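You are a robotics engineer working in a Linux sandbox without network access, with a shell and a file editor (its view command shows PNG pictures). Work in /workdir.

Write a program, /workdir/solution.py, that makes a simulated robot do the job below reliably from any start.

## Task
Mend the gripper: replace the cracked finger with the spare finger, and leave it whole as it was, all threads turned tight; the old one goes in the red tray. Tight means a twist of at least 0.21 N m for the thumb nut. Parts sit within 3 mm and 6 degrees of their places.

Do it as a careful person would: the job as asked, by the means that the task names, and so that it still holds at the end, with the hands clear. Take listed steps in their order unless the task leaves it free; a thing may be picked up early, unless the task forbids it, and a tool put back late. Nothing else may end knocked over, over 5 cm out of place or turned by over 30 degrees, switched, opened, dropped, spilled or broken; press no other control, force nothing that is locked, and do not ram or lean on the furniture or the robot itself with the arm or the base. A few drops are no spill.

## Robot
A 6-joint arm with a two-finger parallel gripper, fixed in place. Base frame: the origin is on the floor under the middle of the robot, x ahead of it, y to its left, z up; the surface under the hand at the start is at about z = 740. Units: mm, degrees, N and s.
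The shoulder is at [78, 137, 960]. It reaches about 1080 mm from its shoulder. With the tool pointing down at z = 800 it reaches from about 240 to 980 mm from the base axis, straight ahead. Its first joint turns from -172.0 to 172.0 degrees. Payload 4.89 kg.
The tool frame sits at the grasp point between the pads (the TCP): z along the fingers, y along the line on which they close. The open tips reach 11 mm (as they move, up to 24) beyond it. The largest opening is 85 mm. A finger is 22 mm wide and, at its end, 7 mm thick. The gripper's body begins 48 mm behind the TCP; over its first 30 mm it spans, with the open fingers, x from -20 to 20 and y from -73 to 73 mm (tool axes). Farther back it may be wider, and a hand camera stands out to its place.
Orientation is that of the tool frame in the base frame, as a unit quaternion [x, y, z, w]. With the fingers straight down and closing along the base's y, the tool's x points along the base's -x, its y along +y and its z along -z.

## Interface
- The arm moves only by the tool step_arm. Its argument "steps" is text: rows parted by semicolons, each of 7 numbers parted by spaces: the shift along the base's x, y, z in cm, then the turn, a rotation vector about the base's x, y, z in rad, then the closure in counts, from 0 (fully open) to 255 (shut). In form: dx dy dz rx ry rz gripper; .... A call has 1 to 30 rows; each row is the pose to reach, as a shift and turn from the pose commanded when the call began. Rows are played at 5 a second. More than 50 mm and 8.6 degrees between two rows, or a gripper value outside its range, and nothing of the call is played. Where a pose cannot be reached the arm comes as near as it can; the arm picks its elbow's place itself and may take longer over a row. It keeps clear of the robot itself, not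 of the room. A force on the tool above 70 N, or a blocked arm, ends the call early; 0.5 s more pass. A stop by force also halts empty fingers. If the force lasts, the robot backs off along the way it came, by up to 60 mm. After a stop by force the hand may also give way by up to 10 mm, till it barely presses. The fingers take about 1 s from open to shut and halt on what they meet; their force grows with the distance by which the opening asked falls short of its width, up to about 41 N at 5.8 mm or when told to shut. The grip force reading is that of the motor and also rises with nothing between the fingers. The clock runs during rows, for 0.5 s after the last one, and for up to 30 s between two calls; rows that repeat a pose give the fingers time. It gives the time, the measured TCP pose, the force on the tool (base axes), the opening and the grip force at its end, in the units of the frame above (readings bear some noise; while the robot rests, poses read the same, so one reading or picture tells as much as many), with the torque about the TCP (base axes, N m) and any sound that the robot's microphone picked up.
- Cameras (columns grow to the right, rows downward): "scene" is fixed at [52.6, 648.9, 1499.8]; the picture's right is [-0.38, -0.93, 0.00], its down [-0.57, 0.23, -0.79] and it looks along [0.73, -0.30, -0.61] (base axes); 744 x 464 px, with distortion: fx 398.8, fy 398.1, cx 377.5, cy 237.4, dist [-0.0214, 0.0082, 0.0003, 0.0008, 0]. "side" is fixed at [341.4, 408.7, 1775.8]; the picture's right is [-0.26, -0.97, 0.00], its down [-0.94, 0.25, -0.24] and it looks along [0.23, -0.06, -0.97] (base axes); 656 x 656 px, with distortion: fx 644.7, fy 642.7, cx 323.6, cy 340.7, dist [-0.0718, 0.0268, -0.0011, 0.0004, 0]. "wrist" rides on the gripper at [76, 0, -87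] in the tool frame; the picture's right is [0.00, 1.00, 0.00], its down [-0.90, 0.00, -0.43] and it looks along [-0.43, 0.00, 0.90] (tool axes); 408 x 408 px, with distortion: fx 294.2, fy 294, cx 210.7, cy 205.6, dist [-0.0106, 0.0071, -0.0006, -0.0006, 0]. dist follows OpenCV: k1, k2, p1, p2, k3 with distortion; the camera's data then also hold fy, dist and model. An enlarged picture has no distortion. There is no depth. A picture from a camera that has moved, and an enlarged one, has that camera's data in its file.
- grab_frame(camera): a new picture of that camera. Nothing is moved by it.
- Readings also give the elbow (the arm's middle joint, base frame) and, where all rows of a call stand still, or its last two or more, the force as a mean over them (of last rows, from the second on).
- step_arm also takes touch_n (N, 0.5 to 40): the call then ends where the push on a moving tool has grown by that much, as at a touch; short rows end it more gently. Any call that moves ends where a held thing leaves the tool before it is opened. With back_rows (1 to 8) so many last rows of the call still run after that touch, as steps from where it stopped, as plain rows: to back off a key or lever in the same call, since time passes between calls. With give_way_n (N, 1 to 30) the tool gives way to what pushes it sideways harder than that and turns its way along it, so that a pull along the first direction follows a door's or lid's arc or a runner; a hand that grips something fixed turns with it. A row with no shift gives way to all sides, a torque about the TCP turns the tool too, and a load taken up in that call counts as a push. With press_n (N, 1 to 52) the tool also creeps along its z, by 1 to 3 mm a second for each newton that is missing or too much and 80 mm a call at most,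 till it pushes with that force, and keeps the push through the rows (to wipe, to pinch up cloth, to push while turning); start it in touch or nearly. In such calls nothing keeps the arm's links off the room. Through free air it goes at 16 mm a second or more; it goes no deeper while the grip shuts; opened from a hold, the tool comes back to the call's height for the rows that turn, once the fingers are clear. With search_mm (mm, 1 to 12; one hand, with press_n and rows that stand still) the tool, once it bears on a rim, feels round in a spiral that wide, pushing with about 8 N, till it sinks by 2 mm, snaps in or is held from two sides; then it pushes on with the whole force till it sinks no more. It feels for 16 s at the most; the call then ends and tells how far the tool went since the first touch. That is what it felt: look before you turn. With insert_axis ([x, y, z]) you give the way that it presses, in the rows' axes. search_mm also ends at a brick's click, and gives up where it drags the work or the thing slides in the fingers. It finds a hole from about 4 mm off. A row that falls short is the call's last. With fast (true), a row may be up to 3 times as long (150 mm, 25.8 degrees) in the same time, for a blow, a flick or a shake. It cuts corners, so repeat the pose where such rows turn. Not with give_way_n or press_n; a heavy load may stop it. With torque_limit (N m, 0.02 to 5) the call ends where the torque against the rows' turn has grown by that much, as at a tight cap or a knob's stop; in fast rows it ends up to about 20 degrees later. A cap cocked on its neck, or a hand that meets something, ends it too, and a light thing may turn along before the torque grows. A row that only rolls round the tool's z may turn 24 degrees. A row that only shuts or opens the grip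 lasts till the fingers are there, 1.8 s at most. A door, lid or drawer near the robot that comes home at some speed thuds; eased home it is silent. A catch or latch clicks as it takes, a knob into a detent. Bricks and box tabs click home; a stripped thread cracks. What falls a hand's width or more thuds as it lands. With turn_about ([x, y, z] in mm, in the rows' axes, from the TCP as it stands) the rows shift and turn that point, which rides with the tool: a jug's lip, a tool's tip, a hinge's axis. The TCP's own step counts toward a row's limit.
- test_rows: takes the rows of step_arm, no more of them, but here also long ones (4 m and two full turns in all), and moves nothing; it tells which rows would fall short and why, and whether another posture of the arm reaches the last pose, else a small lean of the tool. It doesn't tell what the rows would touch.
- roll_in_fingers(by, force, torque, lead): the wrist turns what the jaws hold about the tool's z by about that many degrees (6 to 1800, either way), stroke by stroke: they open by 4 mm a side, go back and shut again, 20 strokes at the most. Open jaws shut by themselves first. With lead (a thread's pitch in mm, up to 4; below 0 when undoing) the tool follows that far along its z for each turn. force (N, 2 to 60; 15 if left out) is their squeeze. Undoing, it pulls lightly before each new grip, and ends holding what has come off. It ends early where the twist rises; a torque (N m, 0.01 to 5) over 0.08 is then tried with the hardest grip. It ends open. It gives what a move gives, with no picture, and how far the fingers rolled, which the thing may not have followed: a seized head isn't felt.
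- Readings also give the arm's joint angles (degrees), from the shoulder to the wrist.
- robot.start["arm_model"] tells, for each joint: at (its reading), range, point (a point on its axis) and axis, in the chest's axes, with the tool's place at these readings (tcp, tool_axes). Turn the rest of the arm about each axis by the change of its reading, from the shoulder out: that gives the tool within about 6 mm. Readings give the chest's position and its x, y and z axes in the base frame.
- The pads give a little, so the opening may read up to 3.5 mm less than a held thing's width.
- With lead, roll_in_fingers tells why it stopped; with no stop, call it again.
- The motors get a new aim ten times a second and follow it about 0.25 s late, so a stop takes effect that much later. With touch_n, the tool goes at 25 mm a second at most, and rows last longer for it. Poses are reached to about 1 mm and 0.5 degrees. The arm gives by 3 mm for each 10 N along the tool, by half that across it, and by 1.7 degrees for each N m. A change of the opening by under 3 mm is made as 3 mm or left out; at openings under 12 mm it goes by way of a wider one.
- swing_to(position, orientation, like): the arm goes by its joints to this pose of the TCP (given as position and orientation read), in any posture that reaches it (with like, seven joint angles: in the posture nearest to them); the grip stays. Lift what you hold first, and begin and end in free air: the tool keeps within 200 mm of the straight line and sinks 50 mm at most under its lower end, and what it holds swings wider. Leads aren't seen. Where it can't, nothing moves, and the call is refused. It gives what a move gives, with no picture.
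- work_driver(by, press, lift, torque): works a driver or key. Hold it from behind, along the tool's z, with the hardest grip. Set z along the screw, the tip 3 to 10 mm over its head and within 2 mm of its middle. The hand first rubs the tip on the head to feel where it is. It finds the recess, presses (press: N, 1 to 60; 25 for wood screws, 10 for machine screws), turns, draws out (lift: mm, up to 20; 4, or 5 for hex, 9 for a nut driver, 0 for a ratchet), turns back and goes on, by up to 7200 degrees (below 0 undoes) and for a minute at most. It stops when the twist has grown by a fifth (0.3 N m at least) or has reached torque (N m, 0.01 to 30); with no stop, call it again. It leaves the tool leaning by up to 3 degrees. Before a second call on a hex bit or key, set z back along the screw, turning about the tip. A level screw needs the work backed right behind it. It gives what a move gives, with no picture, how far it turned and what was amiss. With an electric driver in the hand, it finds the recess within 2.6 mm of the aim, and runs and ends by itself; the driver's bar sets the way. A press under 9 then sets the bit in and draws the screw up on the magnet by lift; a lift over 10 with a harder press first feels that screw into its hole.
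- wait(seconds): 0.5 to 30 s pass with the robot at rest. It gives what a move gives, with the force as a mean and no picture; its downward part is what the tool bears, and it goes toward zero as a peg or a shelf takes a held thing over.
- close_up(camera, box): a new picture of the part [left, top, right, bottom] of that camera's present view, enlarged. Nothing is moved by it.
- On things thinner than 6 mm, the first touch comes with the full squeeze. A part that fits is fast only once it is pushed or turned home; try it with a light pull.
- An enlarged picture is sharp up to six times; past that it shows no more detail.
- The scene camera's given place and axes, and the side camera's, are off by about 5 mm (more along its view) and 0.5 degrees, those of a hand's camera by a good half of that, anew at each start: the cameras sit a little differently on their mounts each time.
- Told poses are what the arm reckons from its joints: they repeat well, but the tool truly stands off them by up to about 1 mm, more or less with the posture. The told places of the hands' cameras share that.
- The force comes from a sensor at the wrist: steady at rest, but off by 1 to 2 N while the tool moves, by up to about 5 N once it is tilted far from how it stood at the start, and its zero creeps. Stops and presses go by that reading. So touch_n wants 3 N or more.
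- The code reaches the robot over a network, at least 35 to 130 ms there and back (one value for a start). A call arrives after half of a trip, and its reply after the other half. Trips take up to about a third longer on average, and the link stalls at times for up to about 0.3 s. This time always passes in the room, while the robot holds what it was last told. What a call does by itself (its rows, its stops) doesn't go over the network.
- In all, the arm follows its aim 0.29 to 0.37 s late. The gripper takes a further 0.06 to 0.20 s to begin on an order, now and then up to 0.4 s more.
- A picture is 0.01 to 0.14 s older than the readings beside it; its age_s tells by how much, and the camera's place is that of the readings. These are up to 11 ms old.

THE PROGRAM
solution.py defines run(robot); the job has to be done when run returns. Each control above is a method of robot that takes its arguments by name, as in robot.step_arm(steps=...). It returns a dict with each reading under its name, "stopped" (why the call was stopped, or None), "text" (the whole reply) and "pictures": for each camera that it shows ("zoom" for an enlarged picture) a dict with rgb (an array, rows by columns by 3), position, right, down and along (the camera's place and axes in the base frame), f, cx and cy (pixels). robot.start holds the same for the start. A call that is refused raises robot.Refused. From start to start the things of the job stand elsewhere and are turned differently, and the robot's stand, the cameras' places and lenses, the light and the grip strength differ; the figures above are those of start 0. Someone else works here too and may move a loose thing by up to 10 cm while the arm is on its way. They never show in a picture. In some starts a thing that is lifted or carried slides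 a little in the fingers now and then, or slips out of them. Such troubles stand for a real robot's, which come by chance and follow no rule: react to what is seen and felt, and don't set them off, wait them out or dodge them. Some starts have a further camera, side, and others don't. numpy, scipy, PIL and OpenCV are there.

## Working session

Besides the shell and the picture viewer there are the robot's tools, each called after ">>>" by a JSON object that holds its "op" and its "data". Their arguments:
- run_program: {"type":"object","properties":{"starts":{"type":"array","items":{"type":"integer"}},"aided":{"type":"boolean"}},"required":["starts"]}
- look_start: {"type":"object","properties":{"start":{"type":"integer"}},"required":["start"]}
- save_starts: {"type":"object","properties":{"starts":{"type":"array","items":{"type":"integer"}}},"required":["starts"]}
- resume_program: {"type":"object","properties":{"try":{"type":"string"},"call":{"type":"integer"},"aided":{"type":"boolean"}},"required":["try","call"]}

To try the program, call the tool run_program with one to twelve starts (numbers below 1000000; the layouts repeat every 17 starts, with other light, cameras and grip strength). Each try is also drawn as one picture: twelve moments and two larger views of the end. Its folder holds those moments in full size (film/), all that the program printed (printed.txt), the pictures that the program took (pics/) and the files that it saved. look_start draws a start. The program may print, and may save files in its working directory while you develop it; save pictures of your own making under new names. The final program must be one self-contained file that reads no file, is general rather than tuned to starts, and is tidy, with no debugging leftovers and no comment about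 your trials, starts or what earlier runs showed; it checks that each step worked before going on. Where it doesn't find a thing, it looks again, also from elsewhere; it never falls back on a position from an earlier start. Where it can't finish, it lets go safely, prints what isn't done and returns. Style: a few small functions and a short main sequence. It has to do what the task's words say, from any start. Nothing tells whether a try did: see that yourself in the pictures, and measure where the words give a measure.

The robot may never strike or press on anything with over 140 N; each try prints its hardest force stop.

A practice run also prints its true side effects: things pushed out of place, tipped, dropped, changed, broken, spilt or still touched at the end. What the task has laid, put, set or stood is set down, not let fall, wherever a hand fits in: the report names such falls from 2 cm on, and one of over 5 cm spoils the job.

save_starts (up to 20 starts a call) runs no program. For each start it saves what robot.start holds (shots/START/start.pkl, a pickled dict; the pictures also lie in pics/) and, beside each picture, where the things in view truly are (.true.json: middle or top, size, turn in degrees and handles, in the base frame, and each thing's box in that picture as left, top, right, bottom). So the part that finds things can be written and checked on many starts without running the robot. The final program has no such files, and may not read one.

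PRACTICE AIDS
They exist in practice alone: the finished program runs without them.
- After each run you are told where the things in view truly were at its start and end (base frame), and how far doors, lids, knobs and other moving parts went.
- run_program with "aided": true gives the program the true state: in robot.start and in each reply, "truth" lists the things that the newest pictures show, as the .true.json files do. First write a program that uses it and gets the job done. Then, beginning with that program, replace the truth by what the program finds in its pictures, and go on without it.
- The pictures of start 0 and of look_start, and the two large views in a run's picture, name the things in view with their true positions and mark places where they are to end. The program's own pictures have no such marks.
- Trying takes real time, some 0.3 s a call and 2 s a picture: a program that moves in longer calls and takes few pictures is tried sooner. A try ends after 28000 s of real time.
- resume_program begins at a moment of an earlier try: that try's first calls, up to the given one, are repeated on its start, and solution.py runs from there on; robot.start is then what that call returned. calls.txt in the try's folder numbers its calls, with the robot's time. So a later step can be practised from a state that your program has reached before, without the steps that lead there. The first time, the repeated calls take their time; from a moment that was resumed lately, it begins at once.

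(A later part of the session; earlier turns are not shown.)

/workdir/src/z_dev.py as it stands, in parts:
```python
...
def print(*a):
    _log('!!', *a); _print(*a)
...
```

>>> {"op": "run_program", "data": {"starts": [620013,620014,620015,620016,620017,620018,620019,620020,620021,620022,620023,620024]}}

```text
start 620013: the program ran to its end; ended at 1014 s after 376 calls; force stops 0; side effects: none; picture: runs/054_start620013/film.png
truly, at the start (base frame, mm): blue finger middle [640.0, 530.0, 820.0], turned -90.0 degrees; blue finger middle [640.0, 465.0, 820.0], turned -90.0 degrees; blue finger middle [640.0, 400.0, 820.0], turned -90.0 degrees; spare finger middle [539.0, 232.0, 772.0], turned -111.0 degrees; blue finger middle [640.0, 270.0, 820.0], turned -90.0 degrees; keeper plate middle [640.0, 400.0, 809.0], turned -90.0 degrees; thumb nut middle [640.0, 578.0, 815.0], turned -90.0 degrees; thumb nut middle [640.0, 222.0, 815.0], turned -90.0 degrees; cracked finger middle [640.0, 335.0, 820.0], turned -90.0 degrees; red tray top [663.0, 656.0, 744.0], turned 75.0 degrees
truly, at the end (base frame, mm): blue finger middle [640.0, 530.0, 820.0], turned -90.0 degrees; blue finger middle [640.0, 465.0, 820.0], turned -90.0 degrees; blue finger middle [640.0, 400.0, 820.0], turned -90.0 degrees; spare finger middle [640.0, 335.0, 820.0], turned -90.0 degrees; blue finger middle [640.0, 270.0, 820.0], turned -90.0 degrees; keeper plate middle [640.0, 401.0, 809.0], turned -90.0 degrees; thumb nut middle [640.0, 578.0, 815.0], turned -94.0 degrees; thumb nut middle [640.0, 222.0, 815.0], turned -94.0 degrees; cracked finger middle [664.0, 655.0, 772.0], turned -74.0 degrees; red tray top [663.0, 656.0, 744.0], turned 75.0 degrees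; green tray middle [539.0, 232.0, 750.0], turned -111.0 degrees; leaflet middle [879.0, 425.0, 873.0], turned -94.0 degrees
The gripper is mended.

start 620014: the program ran to its end; ended at 985 s after 372 calls; force stops 0; side effects: none; picture: runs/054_start620014/film.png
truly, at the start (base frame, mm): blue finger middle [690.0, 580.0, 820.0], turned -90.0 degrees; blue finger middle [690.0, 515.0, 820.0], turned -90.0 degrees; blue finger middle [690.0, 450.0, 820.0], turned -90.0 degrees; spare finger middle [737.0, 142.0, 772.0], turned -119.0 degrees; blue finger middle [690.0, 320.0, 820.0], turned -90.0 degrees; keeper plate middle [690.0, 450.0, 809.0], turned -90.0 degrees; thumb nut middle [690.0, 628.0, 815.0], turned -90.0 degrees; thumb nut middle [690.0, 272.0, 815.0], turned -90.0 degrees; cracked finger middle [690.0, 385.0, 820.0], turned -90.0 degrees; red tray top [587.0, 605.0, 744.0], turned -38.0 degrees; green tray middle [737.0, 142.0, 750.0], turned -119.0 degrees
truly, at the end (base frame, mm): blue finger middle [690.0, 580.0, 820.0], turned -90.0 degrees; blue finger middle [690.0, 515.0, 820.0], turned -90.0 degrees; blue finger middle [690.0, 450.0, 820.0], turned -90.0 degrees; spare finger middle [690.0, 385.0, 820.0], turned -90.0 degrees; blue finger middle [690.0, 320.0, 820.0], turned -90.0 degrees; keeper plate middle [690.0, 450.0, 809.0], turned -90.0 degrees; thumb nut middle [690.0, 628.0, 815.0], turned -91.0 degrees; thumb nut middle [690.0, 272.0, 815.0], turned -94.0 degrees; cracked finger middle [587.0, 604.0, 772.0], turned -98.0 degrees; red tray top [587.0, 605.0, 744.0], turned -38.0 degrees; green tray middle [737.0, 142.0, 750.0], turned -119.0 degrees; leaflet middle [948.0, 490.0, 873.0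], turned -90.0 degrees; red tray middle [587.0, 605.0, 750.0], turned -38.0 degrees
The gripper is mended.

start 620015: the program ran to its end; ended at 1021 s after 377 calls; force stops 0; side effects: none; picture: runs/054_start620015/film.png
truly, at the start (base frame, mm): blue finger middle [792.0, -467.0, 820.0], turned -135.0 degrees; blue finger middle [746.0, -513.0, 820.0], turned -135.0 degrees; blue finger middle [700.0, -559.0, 820.0], turned -135.0 degrees; spare finger middle [529.0, -767.0, 772.0], turned -109.0 degrees; blue finger middle [608.0, -651.0, 820.0], turned -135.0 degrees; keeper plate middle [700.0, -559.0, 809.0], turned -135.0 degrees; thumb nut middle [826.0, -433.0, 815.0], turned -135.0 degrees; thumb nut middle [574.0, -684.0, 815.0], turned -135.0 degrees; cracked finger middle [654.0, -605.0, 820.0], turned -135.0 degrees; red tray top [847.0, -406.0, 744.0], turned 63.0 degrees
truly, at the end (base frame, mm): blue finger middle [792.0, -467.0, 820.0], turned -135.0 degrees; blue finger middle [746.0, -513.0, 820.0], turned -135.0 degrees; blue finger middle [700.0, -559.0, 820.0], turned -135.0 degrees; spare finger middle [655.0, -605.0, 820.0], turned -135.0 degrees; blue finger middle [608.0, -651.0, 820.0], turned -135.0 degrees; keeper plate middle [700.0, -559.0, 809.0], turned -135.0 degrees; thumb nut middle [826.0, -433.0, 815.0], turned -139.0 degrees; thumb nut middle [574.0, -684.0, 815.0], turned -136.0 degrees; cracked finger middle [858.0, -384.0, 772.0], turned -117.0 degrees; red tray top [847.0, -406.0, 744.0], turned 63.0 degrees; green tray middle [529.0, -767.0, 750.0], turned -109.0 degrees; leaflet middle [871.0, -719.0, 873.0], turned -141.0 degrees
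The gripper is mended.

start 620016: the program ran to its end; ended at 1235 s after 444 calls; force stops 0; side effects: none; picture: runs/054_start620016/film.png
truly, at the start (base frame, mm): blue finger middle [740.0, 480.0, 820.0], turned -90.0 degrees; blue finger middle [740.0, 415.0, 820.0], turned -90.0 degrees; blue finger middle [740.0, 350.0, 820.0], turned -90.0 degrees; spare finger middle [632.0, 45.0, 772.0], turned -84.0 degrees; blue finger middle [740.0, 220.0, 820.0], turned -90.0 degrees; keeper plate middle [740.0, 350.0, 809.0], turned -90.0 degrees; thumb nut middle [740.0, 528.0, 815.0], turned -90.0 degrees; thumb nut middle [740.0, 172.0, 815.0], turned -90.0 degrees; cracked finger middle [740.0, 285.0, 820.0], turned -90.0 degrees; red tray top [752.0, 564.0, 744.0], turned 124.0 degrees; green tray middle [632.0, 45.0, 750.0], turned -84.0 degrees
truly, at the end (base frame, mm): blue finger middle [740.0, 480.0, 820.0], turned -90.0 degrees; blue finger middle [740.0, 415.0, 820.0], turned -90.0 degrees; blue finger middle [740.0, 350.0, 820.0], turned -90.0 degrees; spare finger middle [740.0, 285.0, 820.0], turned -90.0 degrees; blue finger middle [740.0, 220.0, 820.0], turned -90.0 degrees; keeper plate middle [740.0, 350.0, 809.0], turned -90.0 degrees; thumb nut middle [740.0, 528.0, 815.0], turned -82.0 degrees; thumb nut middle [740.0, 172.0, 815.0], turned -100.0 degrees; cracked finger middle [750.0, 582.0, 772.0], turned 94.0 degrees; red tray top [752.0, 564.0, 744.0], turned 124.0 degrees; green tray middle [632.0, 45.0, 750.0], turned -84.0 degrees; leaflet middle [1020.0, 329.0, 873.0], turned -90.0 degrees
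Setback: the left thumb nut did not get to its place.
Setback: the keeper plate did not get to its place.
The gripper is mended.

start 620017: the program ran to its end; ended at 1027 s after 375 calls; force stops 0; side effects: none; picture: runs/054_start620017/film.png
truly, at the start (base frame, mm): blue finger middle [690.0, 430.0, 820.0], turned -90.0 degrees; blue finger middle [690.0, 365.0, 820.0], turned -90.0 degrees; blue finger middle [690.0, 300.0, 820.0], turned -90.0 degrees; spare finger middle [665.0, 7.0, 772.0], turned -126.0 degrees; blue finger middle [690.0, 170.0, 820.0], turned -90.0 degrees; keeper plate middle [690.0, 300.0, 809.0], turned -90.0 degrees; thumb nut middle [690.0, 478.0, 815.0], turned -90.0 degrees; thumb nut middle [690.0, 122.0, 815.0], turned -90.0 degrees; cracked finger middle [690.0, 235.0, 820.0], turned -90.0 degrees; red tray top [678.0, 525.0, 744.0], turned 37.0 degrees
truly, at the end (base frame, mm): blue finger middle [690.0, 430.0, 820.0], turned -90.0 degrees; blue finger middle [690.0, 365.0, 820.0], turned -90.0 degrees; blue finger middle [690.0, 300.0, 820.0], turned -90.0 degrees; spare finger middle [690.0, 235.0, 820.0], turned -90.0 degrees; blue finger middle [690.0, 170.0, 820.0], turned -90.0 degrees; keeper plate middle [690.0, 301.0, 809.0], turned -90.0 degrees; thumb nut middle [690.0, 478.0, 815.0], turned -94.0 degrees; thumb nut middle [690.0, 122.0, 815.0], turned -90.0 degrees; cracked finger middle [673.0, 531.0, 772.0], turned 97.0 degrees; red tray top [678.0, 525.0, 744.0], turned 37.0 degrees; green tray middle [665.0, 7.0, 750.0], turned -126.0 degrees; leaflet middle [898.0, 239.0, 873.0], turned -84.0 degrees
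The gripper is mended.

start 620018: the program ran to its end; ended at 1020 s after 374 calls; force stops 0; side effects: none; picture: runs/054_start620018/film.png
truly, at the start (base frame, mm): blue finger middle [640.0, 380.0, 820.0], turned -90.0 degrees; blue finger middle [640.0, 315.0, 820.0], turned -90.0 degrees; blue finger middle [640.0, 250.0, 820.0], turned -90.0 degrees; spare finger middle [770.0, -58.0, 772.0], turned -61.0 degrees; blue finger middle [640.0, 120.0, 820.0], turned -90.0 degrees; keeper plate middle [640.0, 250.0, 809.0], turned -90.0 degrees; thumb nut middle [640.0, 428.0, 815.0], turned -90.0 degrees; thumb nut middle [640.0, 72.0, 815.0], turned -90.0 degrees; cracked finger middle [640.0, 185.0, 820.0], turned -90.0 degrees; red tray top [602.0, 467.0, 744.0], turned 67.0 degrees
truly, at the end (base frame, mm): blue finger middle [640.0, 380.0, 820.0], turned -90.0 degrees; blue finger middle [640.0, 315.0, 820.0], turned -90.0 degrees; blue finger middle [640.0, 250.0, 820.0], turned -90.0 degrees; spare finger middle [640.0, 185.0, 820.0], turned -90.0 degrees; blue finger middle [640.0, 120.0, 820.0], turned -90.0 degrees; keeper plate middle [640.0, 250.0, 809.0], turned -90.0 degrees; thumb nut middle [640.0, 428.0, 815.0], turned -87.0 degrees; thumb nut middle [640.0, 72.0, 815.0], turned -91.0 degrees; cracked finger middle [587.0, 473.0, 772.0], turned -24.0 degrees; red tray top [602.0, 467.0, 744.0], turned 67.0 degrees; green tray middle [770.0, -58.0, 750.0], turned -61.0 degrees; leaflet middle [858.0, 322.0, 873.0], turned -91.0 degrees
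The gripper is mended.

start 620019: the program ran to its end; ended at 1050 s after 376 calls; force stops 0; side effects: none; picture: runs/054_start620019/film.png
truly, at the start (base frame, mm): blue finger middle [740.0, 480.0, 820.0], turned -90.0 degrees; blue finger middle [740.0, 415.0, 820.0], turned -90.0 degrees; blue finger middle [740.0, 350.0, 820.0], turned -90.0 degrees; spare finger middle [675.0, 125.0, 772.0], turned -52.0 degrees; blue finger middle [740.0, 220.0, 820.0], turned -90.0 degrees; keeper plate middle [740.0, 350.0, 809.0], turned -90.0 degrees; thumb nut middle [740.0, 528.0, 815.0], turned -90.0 degrees; thumb nut middle [740.0, 172.0, 815.0], turned -90.0 degrees; cracked finger middle [740.0, 285.0, 820.0], turned -90.0 degrees; red tray top [663.0, 571.0, 744.0], turned 88.0 degrees
truly, at the end (base frame, mm): blue finger middle [740.0, 480.0, 820.0], turned -90.0 degrees; blue finger middle [740.0, 415.0, 820.0], turned -90.0 degrees; blue finger middle [740.0, 350.0, 820.0], turned -90.0 degrees; spare finger middle [740.0, 285.0, 820.0], turned -90.0 degrees; blue finger middle [740.0, 220.0, 820.0], turned -90.0 degrees; keeper plate middle [741.0, 351.0, 809.0], turned -90.0 degrees; thumb nut middle [740.0, 528.0, 815.0], turned -97.0 degrees; thumb nut middle [740.0, 172.0, 815.0], turned -90.0 degrees; cracked finger middle [663.0, 570.0, 772.0], turned -92.0 degrees; red tray top [663.0, 571.0, 744.0], turned 88.0 degrees; green tray middle [675.0, 125.0, 750.0], turned -52.0 degrees; leaflet middle [998.0, 336.0, 873.0], turned -89.0 degrees
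The gripper is mended.

start 620020: the program ran to its end; ended at 1002 s after 373 calls; force stops 0; side effects: none; picture: runs/054_start620020/film.png
truly, at the start (base frame, mm): blue finger middle [380.0, -640.0, 820.0], turned 180.0 degrees; blue finger middle [315.0, -640.0, 820.0], turned 180.0 degrees; blue finger middle [250.0, -640.0, 820.0], turned 180.0 degrees; spare finger middle [48.0, -515.0, 772.0], turned -149.0 degrees; blue finger middle [120.0, -640.0, 820.0], turned 180.0 degrees; keeper plate middle [250.0, -640.0, 809.0], turned 180.0 degrees; thumb nut middle [428.0, -640.0, 815.0], turned -180.0 degrees; thumb nut middle [72.0, -640.0, 815.0], turned -180.0 degrees; cracked finger middle [185.0, -640.0, 820.0], turned 180.0 degrees; red tray top [464.0, -625.0, 744.0], turned 144.0 degrees; red tray middle [464.0, -625.0, 750.0], turned 144.0 degrees
truly, at the end (base frame, mm): blue finger middle [380.0, -640.0, 820.0], turned 180.0 degrees; blue finger middle [315.0, -640.0, 820.0], turned 180.0 degrees; blue finger middle [250.0, -640.0, 820.0], turned 180.0 degrees; spare finger middle [185.0, -640.0, 820.0], turned -180.0 degrees; blue finger middle [120.0, -640.0, 820.0], turned 180.0 degrees; keeper plate middle [250.0, -641.0, 809.0], turned 180.0 degrees; thumb nut middle [428.0, -640.0, 815.0], turned -176.0 degrees; thumb nut middle [72.0, -640.0, 815.0], turned 175.0 degrees; cracked finger middle [483.0, -640.0, 772.0], turned -6.0 degrees; red tray top [464.0, -625.0, 744.0], turned 144.0 degrees; green tray middle [48.0, -515.0, 750.0], turned -149.0 degrees; leaflet middle [225.0, -916.0, 873.0], turned -170.0 degrees
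The gripper is mended.

start 620021: the program ran to its end; ended at 1030 s after 373 calls; force stops 0; side effects: none; picture: runs/054_start620021/film.png
truly, at the start (base frame, mm): blue finger middle [640.0, 380.0, 820.0], turned -90.0 degrees; blue finger middle [640.0, 315.0, 820.0], turned -90.0 degrees; blue finger middle [640.0, 250.0, 820.0], turned -90.0 degrees; spare finger middle [696.0, -46.0, 772.0], turned -83.0 degrees; blue finger middle [640.0, 120.0, 820.0], turned -90.0 degrees; keeper plate middle [640.0, 250.0, 809.0], turned -90.0 degrees; thumb nut middle [640.0, 428.0, 815.0], turned -90.0 degrees; thumb nut middle [640.0, 72.0, 815.0], turned -90.0 degrees; cracked finger middle [640.0, 185.0, 820.0], turned -90.0 degrees; red tray top [682.0, 509.0, 744.0], turned -20.0 degrees; green tray middle [696.0, -46.0, 750.0], turned -83.0 degrees; leaflet middle [928.0, 227.0, 873.0], turned -101.0 degrees
truly, at the end (base frame, mm): blue finger middle [640.0, 380.0, 820.0], turned -90.0 degrees; blue finger middle [640.0, 315.0, 820.0], turned -90.0 degrees; blue finger middle [640.0, 250.0, 820.0], turned -90.0 degrees; spare finger middle [640.0, 185.0, 820.0], turned -90.0 degrees; blue finger middle [640.0, 120.0, 820.0], turned -90.0 degrees; keeper plate middle [641.0, 251.0, 809.0], turned -90.0 degrees; thumb nut middle [640.0, 428.0, 815.0], turned -93.0 degrees; thumb nut middle [640.0, 72.0, 815.0], turned 20.0 degrees; cracked finger middle [682.0, 510.0, 772.0], turned -80.0 degrees; red tray top [682.0, 509.0, 744.0], turned -20.0 degrees; green tray middle [696.0, -46.0, 750.0], turned -83.0 degrees; leaflet middle [928.0, 227.0, 873.0], turned -101.0 degrees
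The gripper is mended.

start 620022: the program ran to its end; ended at 1010 s after 376 calls; force stops 0; side effects: none; picture: runs/054_start620022/film.png
truly, at the start (base frame, mm): blue finger middle [640.0, 430.0, 820.0], turned -90.0 degrees; blue finger middle [640.0, 365.0, 820.0], turned -90.0 degrees; blue finger middle [640.0, 300.0, 820.0], turned -90.0 degrees; spare finger middle [525.0, 65.0, 772.0], turned -88.0 degrees; blue finger middle [640.0, 170.0, 820.0], turned -90.0 degrees; keeper plate middle [640.0, 300.0, 809.0], turned -90.0 degrees; thumb nut middle [640.0, 478.0, 815.0], turned -90.0 degrees; thumb nut middle [640.0, 122.0, 815.0], turned -90.0 degrees; cracked finger middle [640.0, 235.0, 820.0], turned -90.0 degrees; red tray top [674.0, 495.0, 744.0], turned 31.0 degrees; green tray middle [525.0, 65.0, 750.0], turned -88.0 degrees
truly, at the end (base frame, mm): blue finger middle [640.0, 430.0, 820.0], turned -90.0 degrees; blue finger middle [640.0, 365.0, 820.0], turned -90.0 degrees; blue finger middle [640.0, 300.0, 820.0], turned -90.0 degrees; spare finger middle [640.0, 235.0, 820.0], turned -90.0 degrees; blue finger middle [640.0, 170.0, 820.0], turned -90.0 degrees; keeper plate middle [641.0, 300.0, 809.0], turned -90.0 degrees; thumb nut middle [640.0, 478.0, 815.0], turned -94.0 degrees; thumb nut middle [640.0, 122.0, 815.0], turned -94.0 degrees; cracked finger middle [693.0, 497.0, 772.0], turned -179.0 degrees; red tray top [674.0, 495.0, 744.0], turned 31.0 degrees; green tray middle [525.0, 65.0, 750.0], turned -88.0 degrees; leaflet middle [931.0, 297.0, 873.0], turned -87.0 degrees; red tray middle [674.0, 495.0, 750.0], turned 31.0 degrees
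The gripper is mended.

start 620023: the program ran to its end; ended at 377 s after 135 calls; force stops 0; side effects: keeper nut on the floor; picture: runs/054_start620023/film.png
truly, at the start (base frame, mm): blue finger middle [640.0, 430.0, 820.0], turned -90.0 degrees; blue finger middle [640.0, 365.0, 820.0], turned -90.0 degrees; blue finger middle [640.0, 300.0, 820.0], turned -90.0 degrees; spare finger middle [542.0, 35.0, 772.0], turned -116.0 degrees; blue finger middle [640.0, 170.0, 820.0], turned -90.0 degrees; keeper plate middle [640.0, 300.0, 809.0], turned -90.0 degrees; thumb nut middle [640.0, 478.0, 815.0], turned -90.0 degrees; thumb nut middle [640.0, 122.0, 815.0], turned -90.0 degrees; cracked finger middle [640.0, 235.0, 820.0], turned -90.0 degrees; red tray top [714.0, 520.0, 744.0], turned -96.0 degrees; green tray middle [542.0, 35.0, 750.0], turned -116.0 degrees; leaflet middle [915.0, 269.0, 873.0], turned -85.0 degrees
truly, at the end (base frame, mm): blue finger middle [640.0, 430.0, 820.0], turned -90.0 degrees; blue finger middle [640.0, 365.0, 820.0], turned -90.0 degrees; blue finger middle [640.0, 300.0, 820.0], turned -90.0 degrees; spare finger middle [542.0, 35.0, 772.0], turned -116.0 degrees; blue finger middle [640.0, 170.0, 820.0], turned -90.0 degrees; keeper plate middle [640.0, 300.0, 809.0], turned -90.0 degrees; thumb nut middle [233.0, 647.0, 9.0], turned -29.0 degrees; thumb nut middle [640.0, 122.0, 815.0], turned -90.0 degrees; cracked finger middle [640.0, 235.0, 820.0], turned -90.0 degrees; red tray top [714.0, 520.0, 744.0], turned -96.0 degrees; green tray middle [542.0, 35.0, 750.0], turned -116.0 degrees
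Setback: the left thumb nut did not get to its place.
Stopped: the left thumb nut was not found. Not done: take off the left thumb nut, take off the right thumb nut, take off the keeper plate, discard the cracked finger, put on the spare finger, refit the keeper plate, screw on the left thumb nut, screw on the right thumb nut.

start 620024: the program ran to its end; ended at 1093 s after 408 calls; force stops 0; side effects: none; picture: runs/054_start620024/film.png
truly, at the start (base frame, mm): blue finger middle [640.0, 480.0, 820.0], turned -90.0 degrees; blue finger middle [640.0, 415.0, 820.0], turned -90.0 degrees; blue finger middle [640.0, 350.0, 820.0], turned -90.0 degrees; spare finger middle [589.0, 42.0, 772.0], turned -125.0 degrees; blue finger middle [640.0, 220.0, 820.0], turned -90.0 degrees; keeper plate middle [640.0, 350.0, 809.0], turned -90.0 degrees; thumb nut middle [640.0, 528.0, 815.0], turned -90.0 degrees; thumb nut middle [640.0, 172.0, 815.0], turned -90.0 degrees; cracked finger middle [640.0, 285.0, 820.0], turned -90.0 degrees; red tray top [636.0, 627.0, 744.0], turned -152.0 degrees; green tray middle [589.0, 42.0, 750.0], turned -125.0 degrees; leaflet middle [831.0, 328.0, 873.0], turned -90.0 degrees
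truly, at the end (base frame, mm): blue finger middle [640.0, 480.0, 820.0], turned -90.0 degrees; blue finger middle [640.0, 415.0, 820.0], turned -90.0 degrees; blue finger middle [640.0, 350.0, 820.0], turned -90.0 degrees; spare finger middle [640.0, 285.0, 820.0], turned -90.0 degrees; blue finger middle [640.0, 220.0, 820.0], turned -90.0 degrees; keeper plate middle [640.0, 349.0, 809.0], turned -90.0 degrees; thumb nut middle [640.0, 528.0, 815.0], turned -94.0 degrees; thumb nut middle [640.0, 172.0, 815.0], turned -94.0 degrees; cracked finger middle [636.0, 627.0, 772.0], turned -92.0 degrees; red tray top [636.0, 627.0, 744.0], turned -152.0 degrees; green tray middle [589.0, 43.0, 750.0], turned -125.0 degrees; leaflet middle [831.0, 328.0, 873.0], turned -90.0 degrees
Setback: the keeper plate did not get to its place.
The gripper is mended.
```

```bash
cd /workdir && python3 - <<EOF
for r in ('054_start620023','054_start620022'):
    L=[l.split() for l in open(f'runs/{r}/calls.txt')]
    s=''.join({'step_arm':'.','grab_frame':'G','close_up':'c','swing_to':'S'}.get(l[3],'?') for l in L if len(l)>3)
    t=[float(l[1]) for l in L]
    print(r, s[:135])
    for i in range(40,90,25): print(i+1, t[i], ' '.join(f'{t[k]-t[k-1]:.1f}{s[k] if s[k]!="." else ""}' for k in range(i,min(i+25,len(t)))))
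EOF
ls runs/054_start620023/film runs/054_start620023/pics | tr '\n' ' '; grep -h -B1 -A0 "held thing left" runs/0[345]*/log.txt | grep "held thing left" | grep -E "w19|w2[0-9]" | awk '{print $3,$4,$5,$6,$7,$8}' | head -60; grep -h "held thing left" runs/0[345]*/log.txt | head -3 | cut -c1-330
```

```text
054_start620023 .S.G.G.c.c..c.c..c.c..G.G.G...G.G.G..c.c.c...............................G.G.G...G.G.G...G.G.G...G.G.G...G.G.G...G.G.G...G.G.G...G.G.G.
41 79.6 2.6 0.1c 18.3 4.9 1.2 1.1 3.2 1.7 4.5 6.0 5.2 5.5 5.2 5.6 5.8 6.1 5.3 5.2 5.6 5.8 5.8 5.6 5.6 6.1 5.8
66 210.4 5.6 5.6 5.8 2.2 5.8 2.0 5.0 3.7 0.2G 4.0 0.1G 4.4 0.2G 1.7 5.0 2.3 0.2G 4.0 0.1G 4.0 0.1G 2.0 4.9 2.8 0.1G
054_start620022 .S.G.G.c.c..c.c..c.c..G.G.G...G.G.G..c.c.c..............................................................................G.G.G........c.
41 77.1 2.5 0.0c 14.3 4.7 1.1 1.1 3.1 1.7 4.3 6.0 5.7 5.5 5.6 5.1 5.1 5.2 5.5 5.7 6.0 5.5 5.8 5.6 6.0 5.7 5.8
66 202.5 5.3 5.3 6.0 2.1 8.2 1.1 1.1 3.5 2.3 0.8 4.6 1.1 1.1 3.1 1.7 4.7 5.3 5.3 5.1 5.6 5.3 5.3 5.6 5.3 5.3
runs/054_start620023/film: 00_0s.png 01_25s.png 02_48s.png 03_72s.png 04_104s.png 05_131s.png 06_165s.png 07_199s.png 08_237s.png 09_276s.png 10_328s.png 11_377s.png  runs/054_start620023/pics: 000_scene.json 000_scene.png 000_side.json 000_side.png 000_wrist.json 000_wrist.png 004_wrist.json 004_wrist.png 007_wrist.json 007_wrist.png 009_zoom.json 009_zoom.png 012_zoom.json 012_zoom.png 015_zoom.json 015_zoom.png 018_zoom.json 018_zoom.png 021_zoom.json 021_zoom.png 024_zoom.json 024_zoom.png 028_wrist.json 028_wrist.png 030_wrist.json 030_wrist.png 033_wrist.json 033_wrist.png 038_wrist.json 038_wrist.png 041_wrist.json 041_wrist.png 043_wrist.json 043_wrist.png 047_zoom.json 047_zoom.png 050_zoom.json 050_zoom.png 052_zoom.json 052_zoom.png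 098_wrist.json 098_wrist.png 100_wrist.json 100_wrist.png 102_wrist.json 102_wrist.png 107_wrist.json 107_wrist.png 110_wrist.json 110_wrist.png 112_wrist.json 112_wrist.png 117_wrist.json 117_wrist.png 119_wrist.json 119_wrist.png 121_wrist.json 121_wrist.png 126_wrist.json 126_wrist.png 128_wrist.json 128_wrist.png 130_wrist.json 130_wrist.png 135_wrist.json 135_wrist.png 137_wrist.json 137_wrist.png 139_wrist.json 139_wrist.png 144_wrist.json 144_wrist.png 146_wrist.json 146_wrist.png 148_wrist.json 148_wrist.png 153_wrist.json 153_wrist.png 155_wrist.json 155_wrist.png 157_wrist.json 157_wrist.png 162_wrist.json 162_wrist.png 164_wrist.json 164_wrist.png 166_wrist.json 166_wrist.png set_down/carry/move r13 [-1.07 -150.13 69.20 |
fetch/turn_up/move r2 [-176.19 -54.60 46.60 |
turn_up/carry/move r16 [-5.03 -150.49 64.60 |
insert/carry/move r20 [-146.81 -114.00 60.40 |
insert/carry/move r20 [161.64 -92.92 56.00 |
insert/carry/move r20 [-124.69 -146.42 53.60 |
insert/carry/move r21 [178.37 -63.61 94.60 |
turn_up/carry/move r19 [98.30 -119.45 54.70 |
insert/carry/move r14 [-163.76 -72.11 91.10 |
insert/carry/move r20 [-115.97 -156.34 53.90 |
insert/carry/move r21 [122.79 -149.93 60.40 |
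insert/carry/move r26 [60.10 -123.12 54.60 |
210 t624 set_down/carry/move r17  [65.76 -51.26 110.70 | yaw 179.84 zx 0.24 zy -0.08] F[0.1, 0.5, 0.7] M[-0.08, 0.03, -0.01] w4.6 g0 STOP stopped in row 5: the held thing left the tool; the commanded pose is now the measured one 
581 t1398 set_down/carry/move r13  [-1.07 -150.13 69.20 | yaw 179.97 zx 2.75 zy 0.16] F[0.7, -0.2, 1.1] M[0.01, 0.12, -0.02] w24.0 g0 STOP stopped in row 5: the held thing left the tool; the commanded pose is now the measured one 
114 t386 set_down/carry/move r26  [0.30 -32.84 144.90 | yaw 179.85 zx -0.24 zy -0.24] F[0.4, 0.3, 0.6] M[0.0, 0.07, 0.01] w38.0 g0 STOP stopped in row 7: the held thing left the tool; the commanded pose is now the measured one 
```

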